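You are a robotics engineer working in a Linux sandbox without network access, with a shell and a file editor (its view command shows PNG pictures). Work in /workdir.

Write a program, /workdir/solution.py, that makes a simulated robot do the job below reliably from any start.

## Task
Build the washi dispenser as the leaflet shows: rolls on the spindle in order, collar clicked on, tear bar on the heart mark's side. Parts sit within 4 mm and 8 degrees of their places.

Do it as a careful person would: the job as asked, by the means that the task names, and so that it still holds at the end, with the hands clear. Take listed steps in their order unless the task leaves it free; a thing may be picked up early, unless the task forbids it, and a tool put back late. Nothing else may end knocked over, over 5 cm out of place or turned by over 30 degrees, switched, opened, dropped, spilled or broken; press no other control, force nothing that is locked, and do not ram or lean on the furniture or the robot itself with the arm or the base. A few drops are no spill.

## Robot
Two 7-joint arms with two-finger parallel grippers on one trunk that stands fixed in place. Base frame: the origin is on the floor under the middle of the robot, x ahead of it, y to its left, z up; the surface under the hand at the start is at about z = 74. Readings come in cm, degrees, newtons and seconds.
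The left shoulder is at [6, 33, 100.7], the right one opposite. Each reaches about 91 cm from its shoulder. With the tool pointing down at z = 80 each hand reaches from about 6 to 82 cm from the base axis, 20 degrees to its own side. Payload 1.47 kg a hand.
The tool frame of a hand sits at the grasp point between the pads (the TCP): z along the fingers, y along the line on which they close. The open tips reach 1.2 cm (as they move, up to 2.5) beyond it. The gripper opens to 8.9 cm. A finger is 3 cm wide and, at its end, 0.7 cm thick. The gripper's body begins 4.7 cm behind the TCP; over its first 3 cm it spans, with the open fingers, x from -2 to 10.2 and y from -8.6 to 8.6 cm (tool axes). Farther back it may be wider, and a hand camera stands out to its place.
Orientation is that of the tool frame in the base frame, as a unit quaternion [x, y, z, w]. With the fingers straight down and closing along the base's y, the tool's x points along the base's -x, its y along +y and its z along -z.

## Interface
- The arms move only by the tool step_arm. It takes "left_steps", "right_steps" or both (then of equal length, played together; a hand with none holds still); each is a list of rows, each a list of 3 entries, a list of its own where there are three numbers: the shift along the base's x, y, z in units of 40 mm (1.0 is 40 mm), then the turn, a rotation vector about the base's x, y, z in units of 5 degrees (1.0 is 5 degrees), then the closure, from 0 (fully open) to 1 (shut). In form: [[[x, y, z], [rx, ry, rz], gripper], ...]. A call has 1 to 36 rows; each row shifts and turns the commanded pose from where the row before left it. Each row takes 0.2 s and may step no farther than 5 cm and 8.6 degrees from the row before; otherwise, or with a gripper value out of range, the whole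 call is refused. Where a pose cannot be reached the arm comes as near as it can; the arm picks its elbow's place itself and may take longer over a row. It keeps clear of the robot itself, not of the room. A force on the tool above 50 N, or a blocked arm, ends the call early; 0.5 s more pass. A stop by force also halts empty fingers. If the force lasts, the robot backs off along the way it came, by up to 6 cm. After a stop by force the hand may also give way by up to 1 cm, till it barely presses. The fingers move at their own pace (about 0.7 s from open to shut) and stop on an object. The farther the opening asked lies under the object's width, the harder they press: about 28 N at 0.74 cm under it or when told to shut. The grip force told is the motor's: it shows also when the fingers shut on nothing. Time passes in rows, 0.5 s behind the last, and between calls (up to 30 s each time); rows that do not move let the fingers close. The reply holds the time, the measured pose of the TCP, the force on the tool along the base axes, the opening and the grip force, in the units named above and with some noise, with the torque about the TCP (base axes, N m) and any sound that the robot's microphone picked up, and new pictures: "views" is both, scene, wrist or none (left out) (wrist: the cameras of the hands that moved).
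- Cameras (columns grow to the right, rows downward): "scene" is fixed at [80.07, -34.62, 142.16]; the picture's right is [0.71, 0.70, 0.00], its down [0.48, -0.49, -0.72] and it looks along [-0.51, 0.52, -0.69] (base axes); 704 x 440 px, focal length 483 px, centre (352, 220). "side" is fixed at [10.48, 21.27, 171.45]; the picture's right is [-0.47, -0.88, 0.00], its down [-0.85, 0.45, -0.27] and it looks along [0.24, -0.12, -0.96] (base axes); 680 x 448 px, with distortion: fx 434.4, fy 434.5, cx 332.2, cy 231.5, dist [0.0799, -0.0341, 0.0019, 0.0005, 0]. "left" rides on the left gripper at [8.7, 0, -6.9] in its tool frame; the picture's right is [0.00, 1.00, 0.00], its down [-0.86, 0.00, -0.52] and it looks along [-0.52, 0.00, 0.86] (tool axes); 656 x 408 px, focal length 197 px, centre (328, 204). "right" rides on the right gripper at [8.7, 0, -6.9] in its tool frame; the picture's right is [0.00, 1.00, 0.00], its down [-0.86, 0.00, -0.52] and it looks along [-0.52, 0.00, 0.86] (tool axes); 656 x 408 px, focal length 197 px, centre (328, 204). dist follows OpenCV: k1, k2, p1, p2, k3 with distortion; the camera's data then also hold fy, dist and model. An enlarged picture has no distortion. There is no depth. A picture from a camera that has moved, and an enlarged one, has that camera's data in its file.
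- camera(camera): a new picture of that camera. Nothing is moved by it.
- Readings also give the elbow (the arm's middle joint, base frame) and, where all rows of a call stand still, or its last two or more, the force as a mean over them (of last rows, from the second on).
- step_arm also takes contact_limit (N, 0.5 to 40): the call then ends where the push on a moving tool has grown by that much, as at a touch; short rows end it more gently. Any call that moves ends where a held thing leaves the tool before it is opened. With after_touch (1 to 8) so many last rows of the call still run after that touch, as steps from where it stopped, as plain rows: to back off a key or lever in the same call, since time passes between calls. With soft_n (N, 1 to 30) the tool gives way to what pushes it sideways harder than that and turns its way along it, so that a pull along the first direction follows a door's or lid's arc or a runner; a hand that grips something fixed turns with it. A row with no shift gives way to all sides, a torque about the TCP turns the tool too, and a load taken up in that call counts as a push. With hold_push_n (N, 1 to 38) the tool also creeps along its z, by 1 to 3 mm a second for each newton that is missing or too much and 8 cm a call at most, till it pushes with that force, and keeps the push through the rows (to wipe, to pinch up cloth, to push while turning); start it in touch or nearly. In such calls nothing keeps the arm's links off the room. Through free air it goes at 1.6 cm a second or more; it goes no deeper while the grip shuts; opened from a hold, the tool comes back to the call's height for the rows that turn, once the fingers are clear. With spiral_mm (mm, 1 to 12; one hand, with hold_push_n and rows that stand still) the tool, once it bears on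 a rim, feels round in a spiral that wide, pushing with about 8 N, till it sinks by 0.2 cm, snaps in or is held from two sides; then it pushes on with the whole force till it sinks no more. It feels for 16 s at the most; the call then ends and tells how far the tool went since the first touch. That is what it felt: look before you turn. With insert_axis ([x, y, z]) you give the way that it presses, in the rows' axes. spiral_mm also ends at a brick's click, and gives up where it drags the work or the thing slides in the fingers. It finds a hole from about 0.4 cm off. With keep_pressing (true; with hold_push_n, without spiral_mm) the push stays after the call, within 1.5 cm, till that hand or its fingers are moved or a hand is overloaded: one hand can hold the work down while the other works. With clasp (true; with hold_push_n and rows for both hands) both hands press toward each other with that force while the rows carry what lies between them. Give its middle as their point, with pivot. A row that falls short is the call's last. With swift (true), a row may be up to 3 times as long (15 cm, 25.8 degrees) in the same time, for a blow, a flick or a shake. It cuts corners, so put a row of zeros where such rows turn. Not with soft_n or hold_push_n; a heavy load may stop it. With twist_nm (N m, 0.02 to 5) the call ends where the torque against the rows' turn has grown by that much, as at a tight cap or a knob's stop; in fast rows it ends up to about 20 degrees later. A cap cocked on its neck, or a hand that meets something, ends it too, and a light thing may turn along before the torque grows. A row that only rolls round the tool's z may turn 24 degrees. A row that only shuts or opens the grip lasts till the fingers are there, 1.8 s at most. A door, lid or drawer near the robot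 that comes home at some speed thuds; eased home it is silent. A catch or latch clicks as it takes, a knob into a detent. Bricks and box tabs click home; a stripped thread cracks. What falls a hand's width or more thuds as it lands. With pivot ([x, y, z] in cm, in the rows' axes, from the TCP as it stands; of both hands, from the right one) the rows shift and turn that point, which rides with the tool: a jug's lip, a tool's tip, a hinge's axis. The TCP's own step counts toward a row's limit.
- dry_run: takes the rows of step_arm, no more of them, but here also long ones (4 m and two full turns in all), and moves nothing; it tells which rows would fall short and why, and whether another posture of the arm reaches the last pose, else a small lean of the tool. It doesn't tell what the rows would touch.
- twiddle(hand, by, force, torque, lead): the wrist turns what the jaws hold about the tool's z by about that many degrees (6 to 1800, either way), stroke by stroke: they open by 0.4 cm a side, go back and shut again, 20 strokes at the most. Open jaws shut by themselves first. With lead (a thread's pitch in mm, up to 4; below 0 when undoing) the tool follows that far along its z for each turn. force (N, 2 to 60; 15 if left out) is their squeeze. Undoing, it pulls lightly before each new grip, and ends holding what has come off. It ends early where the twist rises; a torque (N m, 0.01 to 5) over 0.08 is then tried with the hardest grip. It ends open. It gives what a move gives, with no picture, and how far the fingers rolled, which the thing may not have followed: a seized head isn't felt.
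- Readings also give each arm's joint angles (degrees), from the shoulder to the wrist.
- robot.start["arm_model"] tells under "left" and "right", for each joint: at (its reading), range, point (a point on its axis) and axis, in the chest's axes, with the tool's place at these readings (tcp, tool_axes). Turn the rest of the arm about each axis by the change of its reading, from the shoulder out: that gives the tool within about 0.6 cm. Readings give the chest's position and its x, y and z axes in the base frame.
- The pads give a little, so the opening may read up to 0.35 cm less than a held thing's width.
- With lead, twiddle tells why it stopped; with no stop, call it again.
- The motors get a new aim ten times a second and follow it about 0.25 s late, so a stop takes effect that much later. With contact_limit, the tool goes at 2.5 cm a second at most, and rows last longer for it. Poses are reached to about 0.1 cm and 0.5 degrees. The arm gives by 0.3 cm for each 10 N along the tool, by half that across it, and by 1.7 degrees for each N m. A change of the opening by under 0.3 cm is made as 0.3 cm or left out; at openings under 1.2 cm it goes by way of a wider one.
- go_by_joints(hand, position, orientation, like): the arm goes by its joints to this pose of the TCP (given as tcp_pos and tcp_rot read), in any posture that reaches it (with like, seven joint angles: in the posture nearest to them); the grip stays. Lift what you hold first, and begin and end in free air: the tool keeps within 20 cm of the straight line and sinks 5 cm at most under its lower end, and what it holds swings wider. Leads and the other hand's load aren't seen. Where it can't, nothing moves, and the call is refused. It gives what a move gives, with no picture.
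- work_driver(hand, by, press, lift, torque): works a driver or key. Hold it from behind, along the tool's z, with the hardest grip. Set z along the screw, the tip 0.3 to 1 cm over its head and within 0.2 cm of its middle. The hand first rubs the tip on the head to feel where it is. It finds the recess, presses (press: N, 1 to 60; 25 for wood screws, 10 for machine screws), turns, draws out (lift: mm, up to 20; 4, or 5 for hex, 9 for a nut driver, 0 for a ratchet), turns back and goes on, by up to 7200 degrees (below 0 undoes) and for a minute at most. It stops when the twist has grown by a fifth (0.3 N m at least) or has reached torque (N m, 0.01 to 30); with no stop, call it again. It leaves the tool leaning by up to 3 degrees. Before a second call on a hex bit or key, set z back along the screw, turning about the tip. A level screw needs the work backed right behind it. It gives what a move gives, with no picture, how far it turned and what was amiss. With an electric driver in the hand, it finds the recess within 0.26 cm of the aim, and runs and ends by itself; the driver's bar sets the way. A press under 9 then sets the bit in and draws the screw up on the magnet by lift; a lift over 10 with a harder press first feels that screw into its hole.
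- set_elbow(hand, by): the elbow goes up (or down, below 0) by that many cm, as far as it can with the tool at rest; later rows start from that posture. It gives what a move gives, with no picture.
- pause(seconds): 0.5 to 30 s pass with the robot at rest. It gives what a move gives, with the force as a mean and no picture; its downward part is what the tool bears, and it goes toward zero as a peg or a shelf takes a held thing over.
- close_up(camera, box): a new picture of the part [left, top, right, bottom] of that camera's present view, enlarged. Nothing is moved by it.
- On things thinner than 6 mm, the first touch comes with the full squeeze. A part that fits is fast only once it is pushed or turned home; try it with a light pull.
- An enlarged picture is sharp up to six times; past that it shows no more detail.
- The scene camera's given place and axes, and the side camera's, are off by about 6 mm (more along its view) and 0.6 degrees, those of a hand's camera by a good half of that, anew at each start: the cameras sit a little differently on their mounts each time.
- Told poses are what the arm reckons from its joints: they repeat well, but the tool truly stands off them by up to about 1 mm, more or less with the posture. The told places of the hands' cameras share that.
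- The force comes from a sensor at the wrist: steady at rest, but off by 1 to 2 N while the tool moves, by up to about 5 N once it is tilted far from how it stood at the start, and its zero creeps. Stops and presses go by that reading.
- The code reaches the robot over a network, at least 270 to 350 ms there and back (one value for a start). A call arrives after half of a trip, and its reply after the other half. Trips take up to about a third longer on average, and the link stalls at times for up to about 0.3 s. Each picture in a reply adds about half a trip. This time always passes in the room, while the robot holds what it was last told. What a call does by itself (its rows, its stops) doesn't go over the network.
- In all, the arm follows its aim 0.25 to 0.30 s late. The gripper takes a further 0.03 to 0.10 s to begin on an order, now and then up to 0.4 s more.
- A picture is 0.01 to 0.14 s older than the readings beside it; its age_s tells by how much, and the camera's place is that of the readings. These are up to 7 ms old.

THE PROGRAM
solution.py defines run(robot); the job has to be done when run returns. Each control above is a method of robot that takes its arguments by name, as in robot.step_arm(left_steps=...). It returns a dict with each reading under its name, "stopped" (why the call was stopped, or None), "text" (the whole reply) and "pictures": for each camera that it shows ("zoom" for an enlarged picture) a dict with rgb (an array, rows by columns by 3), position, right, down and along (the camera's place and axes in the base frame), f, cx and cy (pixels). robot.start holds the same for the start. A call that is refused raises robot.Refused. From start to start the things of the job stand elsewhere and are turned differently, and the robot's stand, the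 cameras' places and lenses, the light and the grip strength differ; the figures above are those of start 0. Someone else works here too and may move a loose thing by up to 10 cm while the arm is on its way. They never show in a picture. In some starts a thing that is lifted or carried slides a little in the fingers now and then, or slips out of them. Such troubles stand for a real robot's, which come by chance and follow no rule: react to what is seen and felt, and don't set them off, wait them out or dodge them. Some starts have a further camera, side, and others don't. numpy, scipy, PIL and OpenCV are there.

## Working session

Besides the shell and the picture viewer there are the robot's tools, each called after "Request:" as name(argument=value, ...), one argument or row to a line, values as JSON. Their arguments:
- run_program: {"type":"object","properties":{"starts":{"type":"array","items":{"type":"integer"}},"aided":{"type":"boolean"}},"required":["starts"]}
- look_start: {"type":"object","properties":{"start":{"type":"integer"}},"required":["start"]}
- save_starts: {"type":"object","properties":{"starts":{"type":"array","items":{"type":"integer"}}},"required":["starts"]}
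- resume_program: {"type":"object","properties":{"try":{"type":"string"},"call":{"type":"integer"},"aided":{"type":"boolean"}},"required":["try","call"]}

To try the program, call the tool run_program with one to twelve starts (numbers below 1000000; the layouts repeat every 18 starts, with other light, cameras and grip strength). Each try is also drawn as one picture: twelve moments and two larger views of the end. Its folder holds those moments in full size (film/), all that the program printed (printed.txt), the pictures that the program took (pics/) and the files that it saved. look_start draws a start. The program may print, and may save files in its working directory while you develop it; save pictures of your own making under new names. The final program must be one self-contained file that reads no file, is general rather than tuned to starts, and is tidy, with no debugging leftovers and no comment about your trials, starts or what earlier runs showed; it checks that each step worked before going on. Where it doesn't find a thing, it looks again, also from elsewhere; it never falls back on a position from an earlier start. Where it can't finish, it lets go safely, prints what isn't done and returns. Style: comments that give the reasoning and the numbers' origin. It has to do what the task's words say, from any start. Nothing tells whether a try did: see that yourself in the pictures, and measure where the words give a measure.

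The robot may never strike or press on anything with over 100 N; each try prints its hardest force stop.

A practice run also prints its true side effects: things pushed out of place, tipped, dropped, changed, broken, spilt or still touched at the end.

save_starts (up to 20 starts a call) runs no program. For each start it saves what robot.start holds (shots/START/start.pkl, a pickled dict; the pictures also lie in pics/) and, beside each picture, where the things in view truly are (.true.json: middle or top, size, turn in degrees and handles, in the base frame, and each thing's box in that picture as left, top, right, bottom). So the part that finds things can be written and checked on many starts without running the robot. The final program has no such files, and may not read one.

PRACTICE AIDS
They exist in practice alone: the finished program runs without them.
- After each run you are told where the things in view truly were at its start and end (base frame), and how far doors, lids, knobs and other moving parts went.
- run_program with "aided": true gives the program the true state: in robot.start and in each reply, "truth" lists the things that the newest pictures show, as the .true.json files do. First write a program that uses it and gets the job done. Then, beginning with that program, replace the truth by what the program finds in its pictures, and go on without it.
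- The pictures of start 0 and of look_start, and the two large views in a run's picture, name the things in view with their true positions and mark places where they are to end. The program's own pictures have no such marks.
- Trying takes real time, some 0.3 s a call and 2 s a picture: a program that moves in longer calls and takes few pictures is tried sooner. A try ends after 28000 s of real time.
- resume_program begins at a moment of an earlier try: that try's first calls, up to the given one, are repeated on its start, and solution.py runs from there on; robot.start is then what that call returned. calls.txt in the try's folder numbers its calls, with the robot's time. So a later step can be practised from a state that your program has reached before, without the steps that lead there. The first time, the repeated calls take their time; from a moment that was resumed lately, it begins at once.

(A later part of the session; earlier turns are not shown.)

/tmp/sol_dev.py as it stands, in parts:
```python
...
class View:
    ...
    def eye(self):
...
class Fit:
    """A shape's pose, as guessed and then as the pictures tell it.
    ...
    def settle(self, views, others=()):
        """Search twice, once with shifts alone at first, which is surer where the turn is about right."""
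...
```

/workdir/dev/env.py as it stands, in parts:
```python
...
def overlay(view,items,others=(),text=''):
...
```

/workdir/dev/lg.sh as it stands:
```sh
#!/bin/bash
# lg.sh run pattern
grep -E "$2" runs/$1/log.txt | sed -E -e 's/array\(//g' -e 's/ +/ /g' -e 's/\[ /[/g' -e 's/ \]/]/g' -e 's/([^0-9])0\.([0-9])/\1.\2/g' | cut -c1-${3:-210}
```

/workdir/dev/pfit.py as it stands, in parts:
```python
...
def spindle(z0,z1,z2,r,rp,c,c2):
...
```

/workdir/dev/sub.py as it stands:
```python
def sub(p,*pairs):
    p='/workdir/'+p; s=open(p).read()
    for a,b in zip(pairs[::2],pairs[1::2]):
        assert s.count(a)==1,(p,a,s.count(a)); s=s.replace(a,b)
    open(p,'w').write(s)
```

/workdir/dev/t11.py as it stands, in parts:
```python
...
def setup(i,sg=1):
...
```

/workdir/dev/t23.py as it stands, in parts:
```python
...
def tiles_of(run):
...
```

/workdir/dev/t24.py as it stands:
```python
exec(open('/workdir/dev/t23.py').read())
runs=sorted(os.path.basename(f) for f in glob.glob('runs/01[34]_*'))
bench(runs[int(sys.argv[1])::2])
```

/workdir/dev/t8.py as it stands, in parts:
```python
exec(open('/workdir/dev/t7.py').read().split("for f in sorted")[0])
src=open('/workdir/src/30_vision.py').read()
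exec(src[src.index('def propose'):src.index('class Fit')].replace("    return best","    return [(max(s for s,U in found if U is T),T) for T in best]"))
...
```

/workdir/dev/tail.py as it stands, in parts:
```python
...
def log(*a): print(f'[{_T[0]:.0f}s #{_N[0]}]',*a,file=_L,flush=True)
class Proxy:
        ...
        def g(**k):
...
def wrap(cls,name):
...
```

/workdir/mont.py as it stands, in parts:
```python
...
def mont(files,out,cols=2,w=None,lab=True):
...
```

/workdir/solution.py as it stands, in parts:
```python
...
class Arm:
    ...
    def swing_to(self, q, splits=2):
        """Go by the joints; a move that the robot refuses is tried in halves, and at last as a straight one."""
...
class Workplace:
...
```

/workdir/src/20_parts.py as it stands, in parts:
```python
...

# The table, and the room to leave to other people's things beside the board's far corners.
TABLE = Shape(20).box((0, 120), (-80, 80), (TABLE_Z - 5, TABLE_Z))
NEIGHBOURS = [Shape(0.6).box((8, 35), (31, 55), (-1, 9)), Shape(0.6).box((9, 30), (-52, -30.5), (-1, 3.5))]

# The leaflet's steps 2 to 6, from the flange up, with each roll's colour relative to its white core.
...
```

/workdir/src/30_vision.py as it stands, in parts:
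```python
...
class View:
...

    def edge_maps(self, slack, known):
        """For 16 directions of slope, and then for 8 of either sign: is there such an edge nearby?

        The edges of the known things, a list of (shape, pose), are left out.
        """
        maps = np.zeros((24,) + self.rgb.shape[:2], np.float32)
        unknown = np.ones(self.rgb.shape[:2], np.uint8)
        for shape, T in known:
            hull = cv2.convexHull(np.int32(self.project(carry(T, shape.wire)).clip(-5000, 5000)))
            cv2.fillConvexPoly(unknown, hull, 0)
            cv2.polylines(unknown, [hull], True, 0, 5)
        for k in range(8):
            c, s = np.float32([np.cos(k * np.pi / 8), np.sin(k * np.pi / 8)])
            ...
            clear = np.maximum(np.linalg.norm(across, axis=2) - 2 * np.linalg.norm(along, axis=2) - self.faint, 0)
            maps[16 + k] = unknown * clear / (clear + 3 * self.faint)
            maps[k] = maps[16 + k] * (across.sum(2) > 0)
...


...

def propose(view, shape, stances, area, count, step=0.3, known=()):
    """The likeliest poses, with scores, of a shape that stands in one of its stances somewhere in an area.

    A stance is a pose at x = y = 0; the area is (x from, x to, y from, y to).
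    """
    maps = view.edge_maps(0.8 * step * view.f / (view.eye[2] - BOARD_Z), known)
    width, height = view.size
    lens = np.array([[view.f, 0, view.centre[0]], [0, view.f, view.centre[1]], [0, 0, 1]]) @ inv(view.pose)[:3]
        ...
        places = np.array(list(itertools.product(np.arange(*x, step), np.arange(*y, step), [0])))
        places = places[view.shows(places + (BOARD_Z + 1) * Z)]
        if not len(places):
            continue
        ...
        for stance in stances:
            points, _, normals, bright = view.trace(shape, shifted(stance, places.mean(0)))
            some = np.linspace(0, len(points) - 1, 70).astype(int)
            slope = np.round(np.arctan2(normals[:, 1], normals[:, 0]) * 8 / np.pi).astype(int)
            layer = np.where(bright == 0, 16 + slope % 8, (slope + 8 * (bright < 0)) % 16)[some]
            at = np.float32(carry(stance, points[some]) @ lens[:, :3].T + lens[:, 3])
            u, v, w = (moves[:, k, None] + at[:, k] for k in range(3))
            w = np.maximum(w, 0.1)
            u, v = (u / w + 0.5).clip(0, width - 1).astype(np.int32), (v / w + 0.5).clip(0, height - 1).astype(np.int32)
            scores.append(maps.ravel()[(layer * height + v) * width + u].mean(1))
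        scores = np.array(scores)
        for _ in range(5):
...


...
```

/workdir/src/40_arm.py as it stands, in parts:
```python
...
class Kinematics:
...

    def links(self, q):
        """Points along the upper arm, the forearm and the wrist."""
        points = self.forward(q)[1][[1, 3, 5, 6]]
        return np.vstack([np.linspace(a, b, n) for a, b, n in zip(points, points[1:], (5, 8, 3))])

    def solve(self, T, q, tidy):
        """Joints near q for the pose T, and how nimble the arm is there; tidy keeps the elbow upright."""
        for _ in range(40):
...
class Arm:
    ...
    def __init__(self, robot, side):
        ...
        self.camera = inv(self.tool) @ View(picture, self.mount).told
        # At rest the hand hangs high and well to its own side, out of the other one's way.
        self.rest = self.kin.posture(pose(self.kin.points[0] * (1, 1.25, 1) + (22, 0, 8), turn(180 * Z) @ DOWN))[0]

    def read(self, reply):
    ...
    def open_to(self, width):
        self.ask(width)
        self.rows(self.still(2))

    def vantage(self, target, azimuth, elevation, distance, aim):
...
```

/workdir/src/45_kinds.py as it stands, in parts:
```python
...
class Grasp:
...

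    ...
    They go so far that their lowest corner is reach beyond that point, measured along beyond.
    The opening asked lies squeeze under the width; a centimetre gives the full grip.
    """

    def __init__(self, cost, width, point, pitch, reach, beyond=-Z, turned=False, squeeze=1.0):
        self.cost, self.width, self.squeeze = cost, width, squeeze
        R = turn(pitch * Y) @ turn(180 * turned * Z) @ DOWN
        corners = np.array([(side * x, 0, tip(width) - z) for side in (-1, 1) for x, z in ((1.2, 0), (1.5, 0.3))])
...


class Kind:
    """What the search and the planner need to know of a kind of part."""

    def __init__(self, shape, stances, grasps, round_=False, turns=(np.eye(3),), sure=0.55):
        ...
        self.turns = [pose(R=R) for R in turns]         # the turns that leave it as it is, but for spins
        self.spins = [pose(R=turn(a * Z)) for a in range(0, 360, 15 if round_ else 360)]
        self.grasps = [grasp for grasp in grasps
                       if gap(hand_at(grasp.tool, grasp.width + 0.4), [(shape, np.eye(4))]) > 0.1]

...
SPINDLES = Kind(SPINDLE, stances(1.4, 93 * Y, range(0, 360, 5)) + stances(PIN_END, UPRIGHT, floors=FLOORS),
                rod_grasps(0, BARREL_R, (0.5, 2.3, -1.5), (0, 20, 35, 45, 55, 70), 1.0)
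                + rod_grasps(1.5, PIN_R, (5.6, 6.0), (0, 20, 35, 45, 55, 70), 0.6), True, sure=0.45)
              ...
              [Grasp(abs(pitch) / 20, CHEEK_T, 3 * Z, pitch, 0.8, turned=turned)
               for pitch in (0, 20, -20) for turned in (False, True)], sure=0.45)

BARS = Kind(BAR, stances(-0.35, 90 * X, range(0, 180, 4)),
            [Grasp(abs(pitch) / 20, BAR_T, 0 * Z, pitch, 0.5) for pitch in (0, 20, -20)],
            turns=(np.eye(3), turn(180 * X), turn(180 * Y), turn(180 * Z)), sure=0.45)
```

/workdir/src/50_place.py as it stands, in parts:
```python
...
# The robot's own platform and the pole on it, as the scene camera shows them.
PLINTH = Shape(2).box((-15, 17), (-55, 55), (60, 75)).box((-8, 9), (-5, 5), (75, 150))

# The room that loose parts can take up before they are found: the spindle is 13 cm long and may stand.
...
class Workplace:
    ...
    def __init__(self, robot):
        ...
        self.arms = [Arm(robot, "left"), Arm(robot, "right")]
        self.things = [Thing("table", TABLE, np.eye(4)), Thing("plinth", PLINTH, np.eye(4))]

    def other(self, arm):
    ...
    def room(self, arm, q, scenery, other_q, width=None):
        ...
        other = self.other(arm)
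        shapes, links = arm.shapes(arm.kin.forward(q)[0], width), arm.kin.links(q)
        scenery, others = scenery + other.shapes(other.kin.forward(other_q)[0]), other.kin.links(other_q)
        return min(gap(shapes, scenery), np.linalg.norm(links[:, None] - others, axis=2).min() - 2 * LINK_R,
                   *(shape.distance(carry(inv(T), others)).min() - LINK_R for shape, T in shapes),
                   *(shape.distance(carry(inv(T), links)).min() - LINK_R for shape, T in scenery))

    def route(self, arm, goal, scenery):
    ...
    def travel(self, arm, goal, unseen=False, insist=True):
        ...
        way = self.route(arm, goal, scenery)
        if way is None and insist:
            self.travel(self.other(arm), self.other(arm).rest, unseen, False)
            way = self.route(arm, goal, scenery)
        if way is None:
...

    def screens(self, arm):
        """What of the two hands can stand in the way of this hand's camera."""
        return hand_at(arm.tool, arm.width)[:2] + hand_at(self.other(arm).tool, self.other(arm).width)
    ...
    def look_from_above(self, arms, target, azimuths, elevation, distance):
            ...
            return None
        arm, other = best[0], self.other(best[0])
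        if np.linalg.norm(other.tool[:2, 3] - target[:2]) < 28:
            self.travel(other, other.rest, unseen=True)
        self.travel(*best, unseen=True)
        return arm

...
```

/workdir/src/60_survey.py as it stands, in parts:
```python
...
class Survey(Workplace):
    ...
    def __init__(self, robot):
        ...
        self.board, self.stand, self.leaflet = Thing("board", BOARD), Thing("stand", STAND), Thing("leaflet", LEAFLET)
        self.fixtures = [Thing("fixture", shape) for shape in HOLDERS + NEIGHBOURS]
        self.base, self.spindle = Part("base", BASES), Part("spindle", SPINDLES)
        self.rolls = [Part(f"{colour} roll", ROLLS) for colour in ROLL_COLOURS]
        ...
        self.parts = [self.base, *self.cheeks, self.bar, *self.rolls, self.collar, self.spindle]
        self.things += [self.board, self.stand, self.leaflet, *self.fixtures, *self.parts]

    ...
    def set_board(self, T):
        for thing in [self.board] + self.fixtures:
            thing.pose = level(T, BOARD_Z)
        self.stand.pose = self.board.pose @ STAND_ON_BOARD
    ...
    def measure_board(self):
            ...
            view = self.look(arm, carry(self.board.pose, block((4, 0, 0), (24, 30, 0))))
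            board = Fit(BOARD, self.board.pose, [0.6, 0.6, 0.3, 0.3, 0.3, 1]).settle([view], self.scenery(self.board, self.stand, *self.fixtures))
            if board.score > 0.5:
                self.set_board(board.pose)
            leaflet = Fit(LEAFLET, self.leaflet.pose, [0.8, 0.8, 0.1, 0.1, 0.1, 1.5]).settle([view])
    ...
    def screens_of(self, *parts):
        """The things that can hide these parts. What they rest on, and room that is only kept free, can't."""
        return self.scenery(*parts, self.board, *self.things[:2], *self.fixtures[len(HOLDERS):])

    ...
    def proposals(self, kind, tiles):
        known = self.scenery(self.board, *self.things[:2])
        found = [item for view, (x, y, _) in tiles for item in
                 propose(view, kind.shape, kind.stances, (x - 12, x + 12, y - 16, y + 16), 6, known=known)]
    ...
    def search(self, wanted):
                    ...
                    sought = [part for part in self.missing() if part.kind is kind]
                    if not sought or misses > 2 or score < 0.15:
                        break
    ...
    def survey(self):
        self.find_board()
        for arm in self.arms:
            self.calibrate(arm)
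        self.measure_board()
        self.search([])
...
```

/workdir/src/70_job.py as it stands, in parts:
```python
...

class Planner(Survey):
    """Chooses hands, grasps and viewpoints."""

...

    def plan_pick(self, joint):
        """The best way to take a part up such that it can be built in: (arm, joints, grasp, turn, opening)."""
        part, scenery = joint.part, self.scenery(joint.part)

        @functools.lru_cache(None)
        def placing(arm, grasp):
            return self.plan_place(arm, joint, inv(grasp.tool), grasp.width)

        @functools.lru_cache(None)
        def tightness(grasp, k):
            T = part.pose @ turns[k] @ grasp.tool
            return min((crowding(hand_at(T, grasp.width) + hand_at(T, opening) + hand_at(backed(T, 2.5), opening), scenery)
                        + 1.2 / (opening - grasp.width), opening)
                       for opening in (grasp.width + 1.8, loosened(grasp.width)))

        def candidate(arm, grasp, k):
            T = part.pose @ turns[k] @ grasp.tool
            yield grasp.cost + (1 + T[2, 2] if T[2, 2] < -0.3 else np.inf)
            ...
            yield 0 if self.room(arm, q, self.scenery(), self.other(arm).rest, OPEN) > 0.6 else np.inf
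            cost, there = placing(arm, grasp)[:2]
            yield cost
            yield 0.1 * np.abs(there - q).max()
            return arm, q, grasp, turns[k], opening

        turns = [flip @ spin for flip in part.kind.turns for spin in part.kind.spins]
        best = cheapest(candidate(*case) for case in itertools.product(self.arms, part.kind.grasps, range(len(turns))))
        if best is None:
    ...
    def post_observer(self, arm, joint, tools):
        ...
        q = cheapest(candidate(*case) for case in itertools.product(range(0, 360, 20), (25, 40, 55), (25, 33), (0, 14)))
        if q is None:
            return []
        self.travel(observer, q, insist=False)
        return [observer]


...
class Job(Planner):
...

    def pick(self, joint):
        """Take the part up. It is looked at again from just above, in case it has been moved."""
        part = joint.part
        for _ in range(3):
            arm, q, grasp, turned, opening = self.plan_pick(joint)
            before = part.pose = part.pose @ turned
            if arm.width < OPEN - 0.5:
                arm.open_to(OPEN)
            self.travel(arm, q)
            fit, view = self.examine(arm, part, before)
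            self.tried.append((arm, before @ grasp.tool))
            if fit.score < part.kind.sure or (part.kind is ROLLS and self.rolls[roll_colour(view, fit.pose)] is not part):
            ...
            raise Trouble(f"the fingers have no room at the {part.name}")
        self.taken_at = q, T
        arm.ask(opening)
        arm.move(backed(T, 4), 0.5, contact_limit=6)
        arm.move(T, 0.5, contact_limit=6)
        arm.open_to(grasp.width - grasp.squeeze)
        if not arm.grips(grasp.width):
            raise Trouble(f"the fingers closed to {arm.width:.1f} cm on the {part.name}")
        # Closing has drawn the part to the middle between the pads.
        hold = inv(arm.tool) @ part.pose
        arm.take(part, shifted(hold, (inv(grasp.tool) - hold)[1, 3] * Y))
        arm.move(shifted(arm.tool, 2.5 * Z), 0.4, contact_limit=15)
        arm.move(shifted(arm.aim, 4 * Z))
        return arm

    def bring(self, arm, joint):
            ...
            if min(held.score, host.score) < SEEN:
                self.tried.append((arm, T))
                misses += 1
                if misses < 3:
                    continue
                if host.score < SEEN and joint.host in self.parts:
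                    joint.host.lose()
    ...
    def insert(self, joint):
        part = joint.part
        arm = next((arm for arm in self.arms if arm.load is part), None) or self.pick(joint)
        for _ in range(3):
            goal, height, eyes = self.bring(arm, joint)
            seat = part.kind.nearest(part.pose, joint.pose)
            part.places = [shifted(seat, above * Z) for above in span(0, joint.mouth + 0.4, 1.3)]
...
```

```bash
cd /workdir && cp -r src /tmp/src_v014 && cat > /tmp/e1.py <<'E'
import sys; sys.path.insert(0,'dev')
from sub import sub
sub('src/20_parts.py',
'''# The table, and the room to leave to other people's things beside the board's far corners.
TABLE = Shape(20).box((0, 120), (-80, 80), (TABLE_Z - 5, TABLE_Z))
NEIGHBOURS = [Shape(0.6).box((8, 35), (31, 55), (-1, 9)), Shape(0.6).box((9, 30), (-52, -30.5), (-1, 3.5))]
''',
'''# The table. Round the board, in its frame: the room to leave to other people's things beside its far
# corners, the table's front edge, and the walls to the right and behind with 2 cm to spare.
TABLE = Shape(20).box((0, 120), (-80, 80), (TABLE_Z - 5, TABLE_Z))
NEIGHBOURS = [Shape(0.6).box((8, 35), (31, 55), (-1, 6)).box((11.5, 31), (34.5, 52), (-1, 10)),
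              Shape(0.6).box((9, 30), (-52, -30.5), (-1, 3.5))]
TABLE_FRONT, WALL_Y = -20, -60
WALLS = Shape(20).box((-90, 80), (-80, WALL_Y), (-1, 120)).box((58, 80), (-80, 120), (-1, 120))
''')
sub('src/40_arm.py',
'''    def links(self, q):
        """Points along the upper arm, the forearm and the wrist."""
        points = self.forward(q)[1][[1, 3, 5, 6]]
        return np.vstack([np.linspace(a, b, n) for a, b, n in zip(points, points[1:], (5, 8, 3))])
''',
'''    def links(self, q):
        """Points along the upper arm, the forearm and the wrist, and in the housings beside elbow and wrist."""
        _, points, axes = self.forward(q)
        ends = points[[1, 3, 5, 6]]
        return (np.vstack([np.linspace(a, b, n) for a, b, n in zip(ends, ends[1:], (5, 8, 3))]),
                np.array([points[k] + side * out * axes[k] for k, out in ((3, 6), (5, 3)) for side in (-1, 1)]))
''',
'''        # At rest the hand hangs high and well to its own side, out of the other one's way.
        self.rest = self.kin.posture(pose(self.kin.points[0] * (1, 1.25, 1) + (22, 0, 8), turn(180 * Z) @ DOWN))[0]
''',
'''        # At rest the hand hangs high, right before its shoulder: clear of the other one and of the wall.
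        self.rest = self.kin.posture(pose(self.kin.points[0] + (22, 0, 9), turn(180 * Z) @ DOWN))[0]
''',
'''        self.ask(width)
        self.rows(self.still(2))
''',
'''        """Open or close, and wait till the fingers stand."""
        self.ask(width)
        for _ in range(4):
            before = self.width
            self.rows(self.still(2))
            if abs(self.width - before) < 0.06:
                break
''')
sub('src/50_place.py',
'''PLINTH = Shape(2).box((-15, 17), (-55, 55), (60, 75)).box((-8, 9), (-5, 5), (75, 150))
''',
'''PLINTH_X, PLINTH_Y = 17, 47
PLINTH = Shape(2).box((-15, PLINTH_X), (-PLINTH_Y, PLINTH_Y), (60, 75)).box((-8, 9), (-5, 5), (75, 150))
''',
'''        self.things = [Thing("table", TABLE, np.eye(4)), Thing("plinth", PLINTH, np.eye(4))]
''',
'''        # Till the board is found, the walls are taken to be as near as the robot's platform lets them be.
        self.walls = Thing("walls", WALLS, pose((PLINTH_X - TABLE_FRONT, -PLINTH_Y - WALL_Y, BOARD_Z)))
        self.surroundings = [Thing("table", TABLE, np.eye(4)), Thing("plinth", PLINTH, np.eye(4)), self.walls]
        self.things = list(self.surroundings)
''',
'''        shapes, links = arm.shapes(arm.kin.forward(q)[0], width), arm.kin.links(q)
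        scenery, others = scenery + other.shapes(other.kin.forward(other_q)[0]), other.kin.links(other_q)
''',
'''        shapes, (links, housings) = arm.shapes(arm.kin.forward(q)[0], width), arm.kin.links(q)
        scenery, others = scenery + other.shapes(other.kin.forward(other_q)[0]), other.kin.links(other_q)[0]
''',
'''                   *(shape.distance(carry(inv(T), links)).min() - LINK_R for shape, T in scenery))
''',
'''                   *(shape.distance(carry(inv(T), np.r_[links, housings])).min() - LINK_R for shape, T in scenery))
''',
'''        if way is None and insist:
            self.travel(self.other(arm), self.other(arm).rest, unseen, False)
''',
'''        if way is None and insist:
            self.make_way(arm, unseen)
''',
'''    def screens(self, arm):
''',
'''    def make_way(self, arm, unseen=False):
        """Send the other arm to rest."""
        self.travel(self.other(arm), self.other(arm).rest, unseen, False)

    def screens(self, arm):
''',
'''        arm, other = best[0], self.other(best[0])
        if np.linalg.norm(other.tool[:2, 3] - target[:2]) < 28:
            self.travel(other, other.rest, unseen=True)
        self.travel(*best, unseen=True)
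''',
'''        arm, q = best
        if np.linalg.norm(self.other(arm).tool[:2, 3] - target[:2]) < 28:
            self.make_way(arm, unseen=True)
        self.travel(arm, q, unseen=True)
''')
sub('src/60_survey.py',
'''        self.fixtures = [Thing("fixture", shape) for shape in HOLDERS + NEIGHBOURS]
''',
'''        self.holders = [Thing("holder", shape) for shape in HOLDERS]
        self.neighbours = [Thing("neighbour", shape) for shape in NEIGHBOURS]
''',
'''self.leaflet, *self.fixtures, *self.parts]''','''self.leaflet, *self.holders, *self.neighbours, *self.parts]''',
'''        for thing in [self.board] + self.fixtures:
''','''        for thing in [self.board, self.walls] + self.holders + self.neighbours:
''',
'''            board = Fit(BOARD, self.board.pose, [0.6, 0.6, 0.3, 0.3, 0.3, 1]).settle([view], self.scenery(self.board, self.stand, *self.fixtures))
''','''            board = Fit(BOARD, self.board.pose, [0.6, 0.6, 0.3, 0.3, 0.3, 1])
            board.settle([view], self.screens_of(self.stand, *self.holders))
''',
'''self.board, *self.things[:2], *self.fixtures[len(HOLDERS):])''','''self.board, *self.surroundings, *self.neighbours)''',
'''        known = self.scenery(self.board, *self.things[:2])
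''','''        known = self.scenery(self.board, *self.surroundings)
''')
sub('src/70_job.py',
'''        if q is None:
            return []
        self.travel(observer, q, insist=False)
''','''        if q is None:
            self.make_way(arm)
            return []
        self.travel(observer, q, insist=False)
''',
'''                arm.open_to(OPEN)
            self.travel(arm, q)
''','''                arm.open_to(OPEN)
            self.make_way(arm)
            self.travel(arm, q)
''',
'''        self.tried.append((arm, T))
        self.travel(arm, q)
        arm.open_to(width)
''','''        self.tried.append((arm, T))
        self.make_way(arm)
        self.travel(arm, q)
        arm.open_to(width)
''')
E
python3 /tmp/e1.py && grep -n "fixtures" src/*.py dev/*.py | head; (python3 dev/t24.py 0 & python3 dev/t24.py 1; wait)
```

```text
t13 13 [None] 3s
200 2 [(1, 0.32, 0.33)] 4s
201 3 [(0, 0.35, 0.34)] 4s
202 4 [(8, 0.17, 0.29), (6, 0.17, 0.29)] 5s
203 5 [(0, 0.37, 0.33), None] 1s
204 6 [(0, 0.39, 0.33)] 5s
216 0 [(2, 0.28, 0.3), (4, 0.28, 0.31)] 3s
217 1 [None, None] 5s
220 4 [(7, 0.19, 0.31), (8, 0.19, 0.32)] 3s
223 7 [(9, 0.27, 0.32), (9, 0.27, 0.32)] 5s
224 8 [(13, 0.16, 0.32), (11, 0.16, 0.31)] 3s
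225 9 [(4, 0.23, 0.26), (5, 0.21, 0.26)] 5s
226 10 [(0, 0.3, 0.29)] 4s
228 12 [(0, 0.31, 0.3)] 3s
227 11 [(5, 0.27, 0.3), (4, 0.26, 0.3)] 4s
231 15 [(0, 0.33, 0.31), None] 3s
230 14 [(4, 0.28, 0.31), (3, 0.28, 0.3)] 3s
232 16 [(0, 0.36, 0.32)] 3s
```

```bash
cd /workdir && cat > /tmp/e2.py <<'E'
import sys; sys.path.insert(0,'dev')
from sub import sub
sub('src/30_vision.py',
'''    def edge_maps(self, slack, known):
        """For 16 directions of slope, and then for 8 of either sign: is there such an edge nearby?

        The edges of the known things, a list of (shape, pose), are left out.
        """
        maps = np.zeros((24,) + self.rgb.shape[:2], np.float32)
        unknown = np.ones(self.rgb.shape[:2], np.uint8)
        for shape, T in known:
            hull = cv2.convexHull(np.int32(self.project(carry(T, shape.wire)).clip(-5000, 5000)))
            cv2.fillConvexPoly(unknown, hull, 0)
            cv2.polylines(unknown, [hull], True, 0, 5)
''','''    def edge_maps(self, slack):
        """For 16 directions of slope, and then for 8 of either sign: is there such an edge nearby?"""
        maps = np.zeros((24,) + self.rgb.shape[:2], np.float32)
''',
'''unknown * clear / (clear + 3 * self.faint)''','''clear / (clear + 3 * self.faint)''',
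'''    A stance is a pose at x = y = 0; the area is (x from, x to, y from, y to).
    """
    maps = view.edge_maps(0.8 * step * view.f / (view.eye[2] - BOARD_Z), known)
''','''    A stance is a pose at x = y = 0; the area is (x from, x to, y from, y to). Places in or behind the known
    things, a list of (shape, pose), are left out.
    """
    maps = view.edge_maps(0.8 * step * view.f / (view.eye[2] - BOARD_Z))
''',
'''        places = places[view.shows(places + (BOARD_Z + 1) * Z)]
''','''        places = places[view.shows(places + (BOARD_Z + 1) * Z, known)]
''',
'''            points, _, normals, bright = view.trace(shape, shifted(stance, places.mean(0)))
            some = np.linspace(0, len(points) - 1, 70).astype(int)
''','''            points, pixels, normals, bright = view.trace(shape, shifted(stance, places.mean(0)))
            some = four_sides(pixels, normals, 18)
''',
'''            at = np.float32(carry(stance, points[some]) @ lens[:, :3].T + lens[:, 3])
            u, v, w = (moves[:, k, None] + at[:, k] for k in range(3))
''','''            at = np.float32(carry(stance, points[some]) @ lens[:, :3].T + lens[:, 3])
            u, v, w = (moves[:, k, None, None] + at[..., k] for k in range(3))
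''',
'''            scores.append(maps.ravel()[(layer * height + v) * width + u].mean(1))
''','''            # The roots favour a guess that is borne out on all sides over one that lies along some long edge.
            sides = maps.ravel()[(layer * height + v) * width + u].mean(2)
            scores.append(np.sqrt(sides.clip(0)).mean(1) ** 2)
''',
'''def propose(view,''','''def four_sides(pixels, normals, count):
    """So many of an outline's points, by index, from each of its two long and two short sides."""
    outward = normals @ [1, 1j] * np.sign(((pixels - pixels.mean(0)) * normals).sum(1))
    side = np.round((np.angle(outward) - np.angle((outward ** 2).sum()) / 2) / (np.pi / 2)) % 4
    members = [np.flatnonzero(side == k) for k in np.unique(side)]
    return np.array([some[np.linspace(0, len(some) - 1, count).astype(int)] for some in members])


def propose(view,''')
sub('src/60_survey.py','''        known = self.scenery(self.board, *self.surroundings)
''','''        known = self.screens_of()
''')
E
python3 /tmp/e2.py; (python3 dev/t24.py 0 & python3 dev/t24.py 1; wait)
```

```text
200 2 [(0, 0.33, 0.22)] 5s
t13 13 [(0, 0.22, 0.18)] 4s
201 3 [(0, 0.29, 0.25)] 4s
202 4 [(0, 0.29, 0.24), (0, 0.29, 0.24)] 4s
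204 6 [(0, 0.35, 0.24)] 4s
203 5 [(0, 0.34, 0.22), None] 1s
216 0 [(0, 0.27, 0.21), (0, 0.27, 0.2)] 4s
217 1 [None, None] 4s
223 7 [(0, 0.26, 0.2), (0, 0.27, 0.2)] 4s
220 4 [(0, 0.27, 0.25), (0, 0.28, 0.25)] 4s
225 9 [(0, 0.21, 0.17), (0, 0.21, 0.17)] 4s
224 8 [(3, 0.16, 0.22), (3, 0.16, 0.22)] 4s
226 10 [(0, 0.27, 0.17)] 4s
227 11 [(0, 0.24, 0.19), (0, 0.23, 0.18)] 5s
228 12 [(0, 0.31, 0.24)] 5s
230 14 [(0, 0.26, 0.22), (0, 0.26, 0.22)] 4s
231 15 [(0, 0.31, 0.22), None] 5s
232 16 [(0, 0.37, 0.27)] 4s
```

```bash
cd /workdir && cat > dev/t25.py <<'E'
exec(open('/workdir/dev/t23.py').read())
ims=[]
for run in sys.argv[1:]:
    i=int(run.split('start')[1])%18; j=setup(i); true=j.spindle.pose; j.spindle.pose=None
    T=tiles_of(run)[0]
    centre=min((carry(j.board.pose,(*l,0)) for l in LOOKOUTS),key=lambda c:np.linalg.norm((c-T[0].eye)[:2]))
    spots=[centre+(x,y,0) for x in(-12,12) for y in(-16,16)]
    found=j.proposals(SPINDLES,list(zip(T,spots))); print(run,true[:3,3],centre,T[0].eye,[(round(float(s),2),G[:2,3]) for s,G in found[:5]])
    ims+=[overlay(v,[(SPINDLE,G) for s,G in found[:4]],text=run) for v in T]
mont(ims,'v/a.png',4,500)
E
python3 dev/t25.py 014_start217 014_start224; dev/lg.sh 014_start217 "examine spindle" | head -5
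```

```text
014_start217 [ 76.7 -17.4  75.6] [56.2  0.  75. ] [ 58.91  -2.62 116.99] [(0.18, array([35.2,  6.3])), (0.18, array([46.2 , -9.17])), (0.17, array([79.4, 10.5])), (0.17, array([65.4 , -0.77])), (0.16, array([80. ,  5.1]))]
014_start224 [58.8 26.8 75.6] [41.2  5.  75. ] [ 43.78   2.61 116.96] [(0.22, array([47.5 , -3.27])), (0.2, array([48.1 ,  4.23])), (0.19, array([63.5, 13.7])), (0.16, array([58.1 , 26.33])), (0.16, array([63.5, 11. ]))]
[55s #40] examine spindle .28 255 [37.53 -2.02 75.86] [-.01 1. -.02] d [.68 4.69]
[55s #41] examine spindle .24 257 [37.63 -6.01 75.99] [.02 1. .04] d [.7 5.1]
[55s #42] examine spindle .23 244 [37.81 25.42 75.79] [0. -1. -0.] d [.64 2.86]
[76s #48] examine spindle .28 255 [37.63 -2. 76.02] [-.01 1. -.02] d [.52 4.54]
[76s #49] examine spindle .24 257 [37.63 -6.02 75.98] [.02 1. .04] d [.71 5.18]
```

View /workdir/v/a.png

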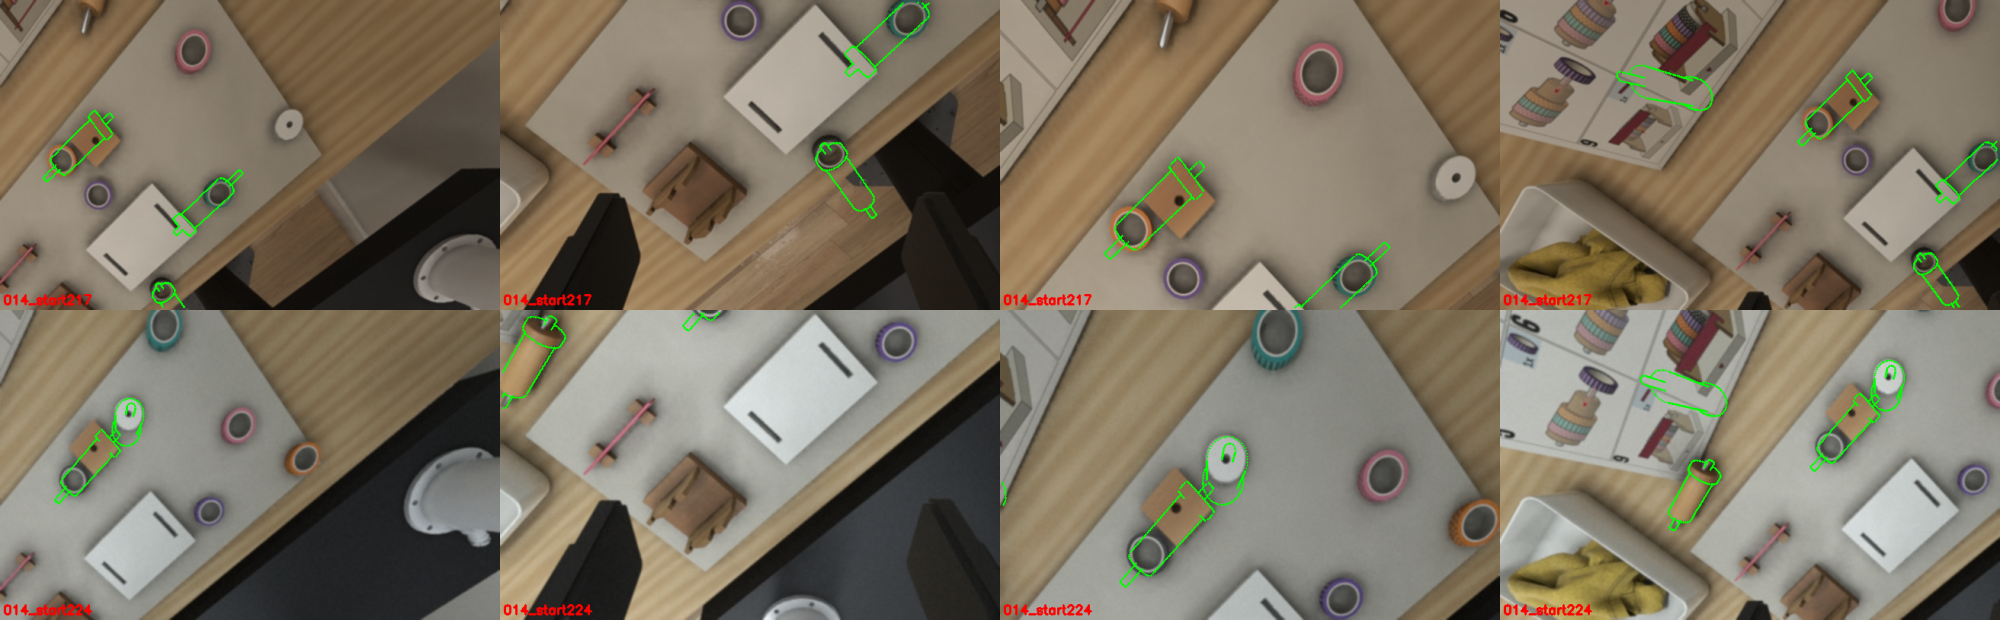

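```bash
cd /workdir && cat > /tmp/e3.py <<'E'
import sys; sys.path.insert(0,'dev')
from sub import sub
sub('src/30_vision.py','''view.shows(places + (BOARD_Z + 1) * Z, known)''','''view.shows(places + (BOARD_Z + 2.5) * Z, known)''',
'''Places in or behind the known
    things, a list of (shape, pose), are left out.''','''Places that are hidden by
    the known things, a list of (shape, pose), are left out.''')
sub('src/60_survey.py',
'''        known = self.screens_of()
        found = [item for view, (x, y, _) in tiles for item in
                 propose(view, kind.shape, kind.stances, (x - 12, x + 12, y - 16, y + 16), 6, known=known)]
        return distinct(found, 2)
''','''        """Where parts of this kind may lie, best first; a tile is a view and the spot that it shows."""
        known, found = self.screens_of(), []
        for view, (x, y, _) in tiles:
            for score, T in propose(view, kind.shape, kind.stances, (x - 12, x + 12, y - 16, y + 16), 8, known=known):
                # What would be inside a known thing can only lie on top of it, and that is rare.
                for lift, odds in ((0, 1), (2.4, 0.7)):
                    guess = shifted(T, lift * unit(view.eye - T[:3, 3]))
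                    if all(gap([(kind.shape, guess)], [thing]) > -0.45 for thing in known):
                        found.append((score * odds, guess))
                        break
        return distinct(found, 2)
''',
'''misses > 2 or score < 0.15:''','''misses > 4 or score < 0.1:''')

sub('src/45_kinds.py',
'''    The opening asked lies squeeze under the width; a centimetre gives the full grip.
    """

    def __init__(self, cost, width, point, pitch, reach, beyond=-Z, turned=False, squeeze=1.0):
''','''    The opening asked lies squeeze under the width; a centimetre gives the full grip.
    """
    by_edges = False

    def __init__(self, cost, width, point, pitch, reach, beyond=-Z, turned=False, squeeze=1.0):
''',
'''class Kind:
''','''class EdgeGrasp(Grasp):
    """A plate that has fallen flat is taken by two edges, from the side that its face looks to.

    The tips go nearly to its lower face. It can't be built in like this and has to pass to the other hand.
    """
    by_edges = True

    def __init__(self, width, thickness, point, across, face):
        super().__init__(0, width, 0 * Z, 0, thickness / 2 - 0.15)
        self.tool = pose(point, np.c_[np.cross(across, face), across, face]) @ self.tool


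class Kind:
''',
'''        self.spins = [pose(R=turn(a * Z)) for a in range(0, 360, 15 if round_ else 360)]
''','''        self.spins = [pose(R=turn(a * Z)) for a in range(0, 360, 15 if round_ else 360)]
        self.likenesses = [flip @ spin for flip in self.turns for spin in self.spins]
''',
'''(0.5, 2.3, -1.5), (0, 20, 35, 45, 55, 70), 1.0)''','''(0.5, 2.3, -1.5), (0, 20, 35, 45, 55, 70, 90, 110), 1.0)''',
'''               for pitch in (0, 20, -20) for turned in (False, True)], sure=0.45)
''','''               for pitch in (0, 20, -20) for turned in (False, True)]
              + [EdgeGrasp(5.0, CHEEK_T, -1.7 * Z, across, face) for across in (X, -X) for face in (Y, -Y)], sure=0.45)
''',
'''            [Grasp(abs(pitch) / 20, BAR_T, 0 * Z, pitch, 0.5) for pitch in (0, 20, -20)],
''','''            [Grasp(abs(pitch) / 20 + abs(x), BAR_T, x * X, pitch, 0.5) for pitch in (0, 20, -20) for x in (0, -1.5, 1.5)]
            + [EdgeGrasp(BAR_H, BAR_T, x * X, Z, Y) for x in (-4.5, -3.3, 3.3, 4.5)],
''')

sub('src/70_job.py',
'''    def plan_pick(self, joint):
        """The best way to take a part up such that it can be built in: (arm, joints, grasp, turn, opening)."""
        part, scenery = joint.part, self.scenery(joint.part)

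        @functools.lru_cache(None)
        def placing(arm, grasp):
            return self.plan_place(arm, joint, inv(grasp.tool), grasp.width)

        @functools.lru_cache(None)
        def tightness(grasp, k):
            T = part.pose @ turns[k] @ grasp.tool
            return min((crowding(hand_at(T, grasp.width) + hand_at(T, opening) + hand_at(backed(T, 2.5), opening), scenery)
                        + 1.2 / (opening - grasp.width), opening)
                       for opening in (grasp.width + 1.8, loosened(grasp.width)))

        def candidate(arm, grasp, k):
''','''    def plan_handover(self, giver, joint, hold, width):
        """The best way to pass a part that is held like this to the other hand, such that it can be built in.

        Returns the cost, the giver's joints, the taker's joints, its grasp and the part's likeness for that.
        """
        part, taker, scenery, giving = joint.part, self.other(giver), self.scenery(joint.part), inv(hold)
        in_the_way = sweep(giving, width, loosened(width))

        @functools.lru_cache(None)
        def placing(grasp):
            return self.plan_place(taker, joint, inv(grasp.tool), grasp.width)[0]

        def meeting(taking, spot, yaw):
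            # The hands form a V, each on its own side, low over the board in case the part should fall.
            cost = spot[2] / 5 + abs(yaw) / 40
            yield cost
            a, b = giving[:3, 2], taking[:3, 2]
            across = turn(yaw * Z) @ unit(taker.kin.points[0] - giver.kin.points[0])
            T = pose(carry(self.board.pose, spot), Rotation.align_vectors([-Z, across], [a + b, a - b])[0].as_matrix())
            yield self.staleness(giver, T @ giving)
            yield 0 if gap([(part.shape, T)] + hand_at(T @ giving, width) + hand_at(T @ taking, OPEN), scenery) > 2.5 else np.inf
            q_giver, giver_cost = giver.kin.posture(T @ giving, [backed(T @ giving, 5)])
            yield giver_cost
            q_taker, taker_cost = taker.kin.posture(backed(T @ taking, 8), [T @ taking])
            yield taker_cost
            yield 0 if min(self.room(giver, q_giver, scenery, q_taker, width),
                           self.room(taker, q_taker, scenery, q_giver)) > 1 else np.inf
            return cost + giver_cost + taker_cost, q_giver, q_taker

        def candidate(grasp, likeness):
            taking = likeness @ grasp.tool
            spread = angle(giving[:3, 2], taking[:3, 2])
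            cost = grasp.cost + abs(spread - 80) / 30 if 45 < spread < 135 else np.inf
            yield cost
            tight = crowding(sweep(taking, grasp.width, grasp.width + 1.8), in_the_way)
            yield tight
            yield placing(grasp)
            yield 2.5       # a meeting costs more than that, so one is planned only for a grasp that can still win
            best = cheapest(meeting(taking, spot, yaw) for spot in MEETING_SPOTS for yaw in (0, -35, 35))
            yield best[0] - 2.5 if best else np.inf
            return cost + tight + placing(grasp) + best[0], *best[1:], grasp, likeness

        return (cheapest(candidate(*case) for case in itertools.product(part.kind.grasps, part.kind.likenesses))
                or (np.inf, None, None, None, None))

    def plan_pick(self, joint):
        """The best way to take a part up such that it can be built in: (arm, joints, grasp, likeness, opening)."""
        part, scenery, turns = joint.part, self.scenery(joint.part), joint.part.kind.likenesses

        @functools.lru_cache(None)
        def onward(plan, arm, grasp):
            return plan(arm, joint, inv(grasp.tool), grasp.width)[:2]

        @functools.lru_cache(None)
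        def tightness(grasp, k):
            T = part.pose @ turns[k] @ grasp.tool
            return min((crowding(sweep(T, grasp.width, opening), scenery) + 1.2 / (opening - grasp.width), opening)
                       for opening in (grasp.width + 1.8, loosened(grasp.width)))

        def candidate(arm, grasp, k):
''',
'''            cost, there = placing(arm, grasp)[:2]
            yield cost
            yield 0.1 * np.abs(there - q).max()
            return arm, q, grasp, turns[k], opening

        turns = [flip @ spin for flip in part.kind.turns for spin in part.kind.spins]
''','''            cost, there = onward(self.plan_place, arm, grasp)
            if there is None:
                yield 15        # passing the part to the other hand is the last resort
                cost, there = onward(self.plan_handover, arm, grasp)
                cost /= 10
            yield cost
            yield 0.1 * np.abs(there - q).max()
            return arm, q, grasp, turns[k], opening

''',
'''class Planner(Survey):
''','''def sweep(T, width, opening):
    """The room that a hand takes up as it comes open and closes, or as it opens and leaves."""
    return hand_at(T, width) + hand_at(T, opening) + hand_at(backed(T, 2.5), opening)


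# Where a part may pass from hand to hand: over the half of the board that has no holders, in the board's frame.
MEETING_SPOTS = list(itertools.product((-7, 3), (-17, -4), (10, 16, 23)))


class Planner(Survey):
''',
'''        self.taken_at = q, T
        arm.ask(opening)
        arm.move(backed(T, 4), 0.5, contact_limit=6)
        arm.move(T, 0.5, contact_limit=6)
        arm.open_to(grasp.width - grasp.squeeze)
        if not arm.grips(grasp.width):
            raise Trouble(f"the fingers closed to {arm.width:.1f} cm on the {part.name}")
        # Closing has drawn the part to the middle between the pads.
        hold = inv(arm.tool) @ part.pose
        arm.take(part, shifted(hold, (inv(grasp.tool) - hold)[1, 3] * Y))
        arm.move(shifted(arm.tool, 2.5 * Z), 0.4, contact_limit=15)
        arm.move(shifted(arm.aim, 4 * Z))
        return arm
''','''        self.grip(arm, part, grasp, opening)
        self.taken_at = q, T
        arm.move(shifted(arm.tool, 2.5 * Z), 0.4, contact_limit=15)
        arm.move(shifted(arm.aim, 4 * Z))
        return arm

    def hand_over(self, giver, joint):
        """Pass the held part to the other hand, which takes it the way it has to be held."""
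        part, taker = joint.part, self.other(giver)
        for _ in range(3):
            _, q_giver, q_taker, grasp, likeness = self.plan_handover(giver, joint, giver.hold, giver.width)
            if q_giver is None:
                break
            giver.take(part, giver.hold @ likeness)
            self.make_way(giver)
            self.travel(giver, q_giver)
            planned = part.pose
            fit = self.part_fit(part, 1.5).settle([self.look(giver, carry(planned, part.shape.wire), 1.5)])
            if fit.score > SEEN:
                giver.take(part, inv(giver.tool) @ fit.pose)
            distance, turning = apart(planned, part.pose)
            if distance > 0.7 or turning > 7:
                continue
            self.tried.append((giver, giver.tool))
            taker.open_to(OPEN)
            self.travel(taker, q_taker, insist=False)
            fit = self.examine(taker, part, part.pose, 0.2, 3)[0]
            if fit.score > SEEN:
                part.pose = fit.pose
                self.grip(taker, part, grasp, grasp.width + 1.8)
                self.let_go(giver)
                lowest = carry(part.pose, part.shape.wire)[:, 2].min()
                self.taken_at = q_taker, shifted(taker.tool, (BOARD_Z - lowest) * Z)
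                self.make_way(taker)
                return taker
        self.put_back(giver)
        raise Trouble(f"the {part.name} can't be built in as it was held")
''',
'''    def pick(self, joint):
''','''    def grip(self, arm, part, grasp, opening):
        """From a few centimetres before the part, go in and close on it."""
        T = part.pose @ grasp.tool
        arm.ask(opening)
        arm.move(backed(T, 4), 0.5, contact_limit=6)
        if grasp.by_edges:
            # So thin a part leaves no room for an error in height: feel for what it lies on.
            arm.move(backed(T, 0.5), 0.5, contact_limit=6)
            arm.line(backed(T, -0.5), 0.05, contact_limit=3)
        else:
            arm.move(T, 0.5, contact_limit=6)
        arm.open_to(grasp.width - grasp.squeeze)
        if not arm.grips(grasp.width):
            raise Trouble(f"the fingers closed to {arm.width:.1f} cm on the {part.name}")
        # Closing has drawn the part to the middle between the pads.
        hold = inv(arm.tool) @ part.pose
        arm.take(part, shifted(hold, (inv(grasp.tool) - hold)[1, 3] * Y))

    def pick(self, joint):
''',
'''            arm, q, grasp, turned, opening = self.plan_pick(joint)
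            before = part.pose = part.pose @ turned
''','''            arm, q, grasp, likeness, opening = self.plan_pick(joint)
            before = part.pose = part.pose @ likeness
''',
'''            if q is None:
                self.put_back(arm)
                raise Trouble(f"the {part.name} can't be built in as it was held")
            self.travel(arm, q)
            eyes''','''            if q is None:
                raise Trouble(f"the {part.name} has shifted too far in the fingers")
            self.travel(arm, q)
            eyes''',
'''or self.pick(joint)
''','''or self.pick(joint)
        if self.plan_place(arm, joint, arm.hold, arm.width)[1] is None:
            arm = self.hand_over(arm, joint)
''',
'''        for arm in self.arms:
            if gap(arm.shapes(), self.scenery()) < 2:
''','''        for arm in sorted(self.arms, key=lambda arm: arm.load is not None):
            arm.rows(arm.still(1))
            if gap(arm.shapes(), self.scenery() + self.other(arm).shapes()) < 2:
''')
E
python3 /tmp/e3.py; cat > dev/t26.py <<'E'
# offline planning of handovers
__name__='x'; exec(open('/workdir/dev/t11.py').read())
def built(j,upto):
    for name,act in j.steps():
        if 'click' in name: j.spindle.kind,j.spindle.shape=LOADEDS,LOADED
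        if not hasattr(act,'args'): continue
        joint=act.args[0]; p=joint.part
        if upto in name: return joint
        p.pose=joint.pose
        if joint.host is not j.stand: joint.host.shape=joint.host.shape.joined(p.shape,joint.place); p.pose=None
def show(j,joint,tag):
    t=time.time(); p=joint.part
    try: arm,q,g,S,op=j.plan_pick(joint)
    except Trouble as x: print(tag,x,f'{time.time()-t:.0f}s',flush=True); return
    t1=time.time()-t; T=p.pose@S@g.tool; o=[tag,arm.side[0],g.width,'pitch',round(angle(g.tool[:3,2],-Z)),'tilt',round(angle(T[:3,2],-Z)),f'{t1:.0f}s']
    if j.plan_place(arm,joint,inv(g.tool),g.width)[1] is None:
        t=time.time(); c,qa,qb,g2,S2=j.plan_handover(arm,joint,inv(g.tool),g.width)
        o+=['HAND',round(c,1),(arm.kin.forward(qa)[0]@inv(g.tool)-j.board.pose)[:3,3],g2.width,g2.tool[:3,3],round(angle(g2.tool[:3,2],-Z)),'gap',round(gap(hand_at(g.tool,g.width),hand_at(S2@g2.tool,g2.width+1.8)),1),f'{time.time()-t:.0f}s']
    print(*o,flush=True)
if sys.argv[1]=='s':
    for i,sg in((8,1),(8,-1),(4,1),(4,-1),(1,1),(1,-1)):
        j=setup(i,sg); show(j,built(j,'stand the'),(i,sg))
else:
    rnd=np.random.default_rng(int(sys.argv[1]))
    for n in range(10):
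        i=rnd.integers(18); j=setup(i); what=['first cheek','tear bar','second cheek'][n%3]; joint=built(j,what); p=joint.part
        while 1:
            xy=rnd.uniform((-12,-25),(12,25)); p.pose=j.board.pose@pose((*xy,.15 if p is j.bar else .3),turn(rnd.uniform(0,360)*Z)@turn(90*rnd.choice([-1,1])*X))
            if gap([(p.shape,p.pose)],j.screens_of(p))>0: break
        show(j,joint,(int(i),what,xy,round(gap([(p.shape,p.pose)],j.screens_of(p)),1)))
E
(python3 dev/t26.py s & python3 dev/t26.py 1; wait)
```

```text
(8, 1) l 3.0 pitch 70 tilt 23 2s
(8, 'first cheek', array([ 10.81, -17.79]), 3.0) r 5.0 pitch 90 tilt 0 5s HAND 6.3 [  3. -17.  10.] 0.6 [0.   0.   4.69] 0 gap 2.4 1s
(8, -1) l 0.8 pitch 55 tilt 41 7s
(4, 1) l 0.8 pitch 55 tilt 41 4s
(4, 'tear bar', array([  1.19, -23.62]), 3.0) l 2.2 pitch 90 tilt 0 18s HAND 7.6 [  3. -17.  10.] 0.3 [0.   0.   1.98] 0 gap 1.3 3s
(4, -1) r 0.8 pitch 55 tilt 41 6s
(9, 'second cheek', array([11.54, 23.08]), np.float64(1.2)) l 5.0 pitch 90 tilt 0 1s HAND 6.3 [ -7. -17.  10.] 0.6 [0.   0.   4.69] 0 gap 2.1 1s
(5, 'first cheek', array([ -5.35, -16.97]), 3.0) l 5.0 pitch 90 tilt 0 4s HAND 6.7 [ -7. -17.  10.] 0.6 [0.   0.   4.69] 0 gap 2.1 1s
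(7, 'tear bar', array([ -0.98, -21.88]), 3.0) r 2.2 pitch 90 tilt 0 11s HAND 7.5 [  3. -17.  10.] 0.3 [0.   0.   1.98] 0 gap 1.3 3s
(13, 'second cheek', array([  2.23, -12.  ]), np.float64(0.9)) there is no way to take the second cheek 0s
(10, 'first cheek', array([  7.26, -15.43]), np.float64(1.1)) r 5.0 pitch 90 tilt 0 3s HAND 6.1 [  3. -17.  10.] 0.6 [0.   0.   4.69] 0 gap 2.4 1s
(3, 'tear bar', array([ 8.67, 18.83]), np.float64(1.3)) l 2.2 pitch 90 tilt 0 4s HAND 7.1 [  3. -17.  10.] 0.3 [0.   0.   1.98] 0 gap 1.3 2s
(11, 'second cheek', array([  6.44, -14.42]), np.float64(1.1)) r 5.0 pitch 90 tilt 0 3s HAND 6.3 [  3. -17.  10.] 0.6 [0.   0.   4.69] 0 gap 2.1 1s
(5, 'first cheek', array([  7.81, -16.77]), 3.0) r 5.0 pitch 90 tilt 0 4s HAND 6.2 [  3. -17.  10.] 0.6 [0.   0.   4.69] 0 gap 2.4 1s
(1, 1) r 3.0 pitch 110 tilt 17 149s HAND 7.4 [  3. -17.  10.] 0.8 [2.02 0.   6.77] 45 gap 3.0 75s
(1, -1) r 3.0 pitch 45 tilt 48 6s
```

```bash
cd /workdir && cat mk.sh && cat >> dev/tail.py <<'E'
@wrap(Planner,'plan_handover')
def _(old,s,giver,joint,*a):
    t=time.time(); r=old(s,giver,joint,*a)
    log('PLANH',joint.part.name,giver.side,round(r[0],1),*(() if r[1] is None else (giver.kin.forward(r[1])[0][:3,3],r[3].tool[:3,3],r[3].tool[:3,2])),f'{time.time()-t:.1f}s'); return r
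@wrap(Survey,'proposals')
def _(old,s,kind,tiles):
    r=old(s,kind,tiles); name=[p.name for p in s.missing() if p.kind is kind][0]
    log('proposals',name,[(round(float(a),2),T[:3,3].round().astype(int).tolist()) for a,T in r[:6]])
    _REC.append(dict(what='tiles',name=name,n=tiles[0][0].n,tiles=[(v.rec,p) for v,p in tiles],things=[(t.name,t.pose) for t in s.things])); return r
E
cat > dev/drop.py <<'E'
# ---- dev only: let parts fall on purpose, to practise the recovery
_DROP={}
@wrap(Job,'bring')
def _(old,s,arm,joint):
    p=joint.part; name='loaded' if p.kind is LOADEDS else p.name
    if not _DROP:
        rnd=np.random.default_rng(int(s.robot.start['pictures']['right']['rgb'][::7,::7].sum())); _DROP['rnd']=rnd
        for group in DROP_GROUPS: _DROP[rnd.choice(group)]=rnd.uniform(.05,1)
        log('DROPS',{str(k):round(v,2) for k,v in _DROP.items() if k!='rnd'})
    if name in _DROP:
        share=_DROP.pop(name); q=s.plan_place(arm,joint,arm.hold,arm.width,arm.joints)[1]
        way=s.route(arm,q,s.scenery())
        if way:
            for w in way[:-1]: arm.swing_to(w)
            arm.swing_to(arm.joints+share*(q-arm.joints))
        log('DROP',name,p.pose[:3,3]); arm.open_to(arm.width+1.5)
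    return old(s,arm,joint)
E
cat > mk.sh <<'E'
#!/bin/bash
cd /workdir
cat src/*.py dev/tail.py > solution.py
if [ -n "$1" ]; then echo "DROP_GROUPS=$1" >> solution.py; cat dev/drop.py >> solution.py; fi
python3 -c "import ast;ast.parse(open('solution.py').read())"
E
./mk.sh "[['spindle','pink roll','orange roll','black roll','collar'],['first cheek','second cheek'],['loaded','tear bar','tear bar']]"; python3 -c "import solution"; rm -f log.txt
```

```text
#!/bin/bash
cd /workdir; cat src/*.py dev/tail.py > solution.py; python3 -c "import ast;ast.parse(open('solution.py').read())" && python3 -m pyflakes solution.py 2>/dev/null | grep -v "redefinition\|imported but"
```

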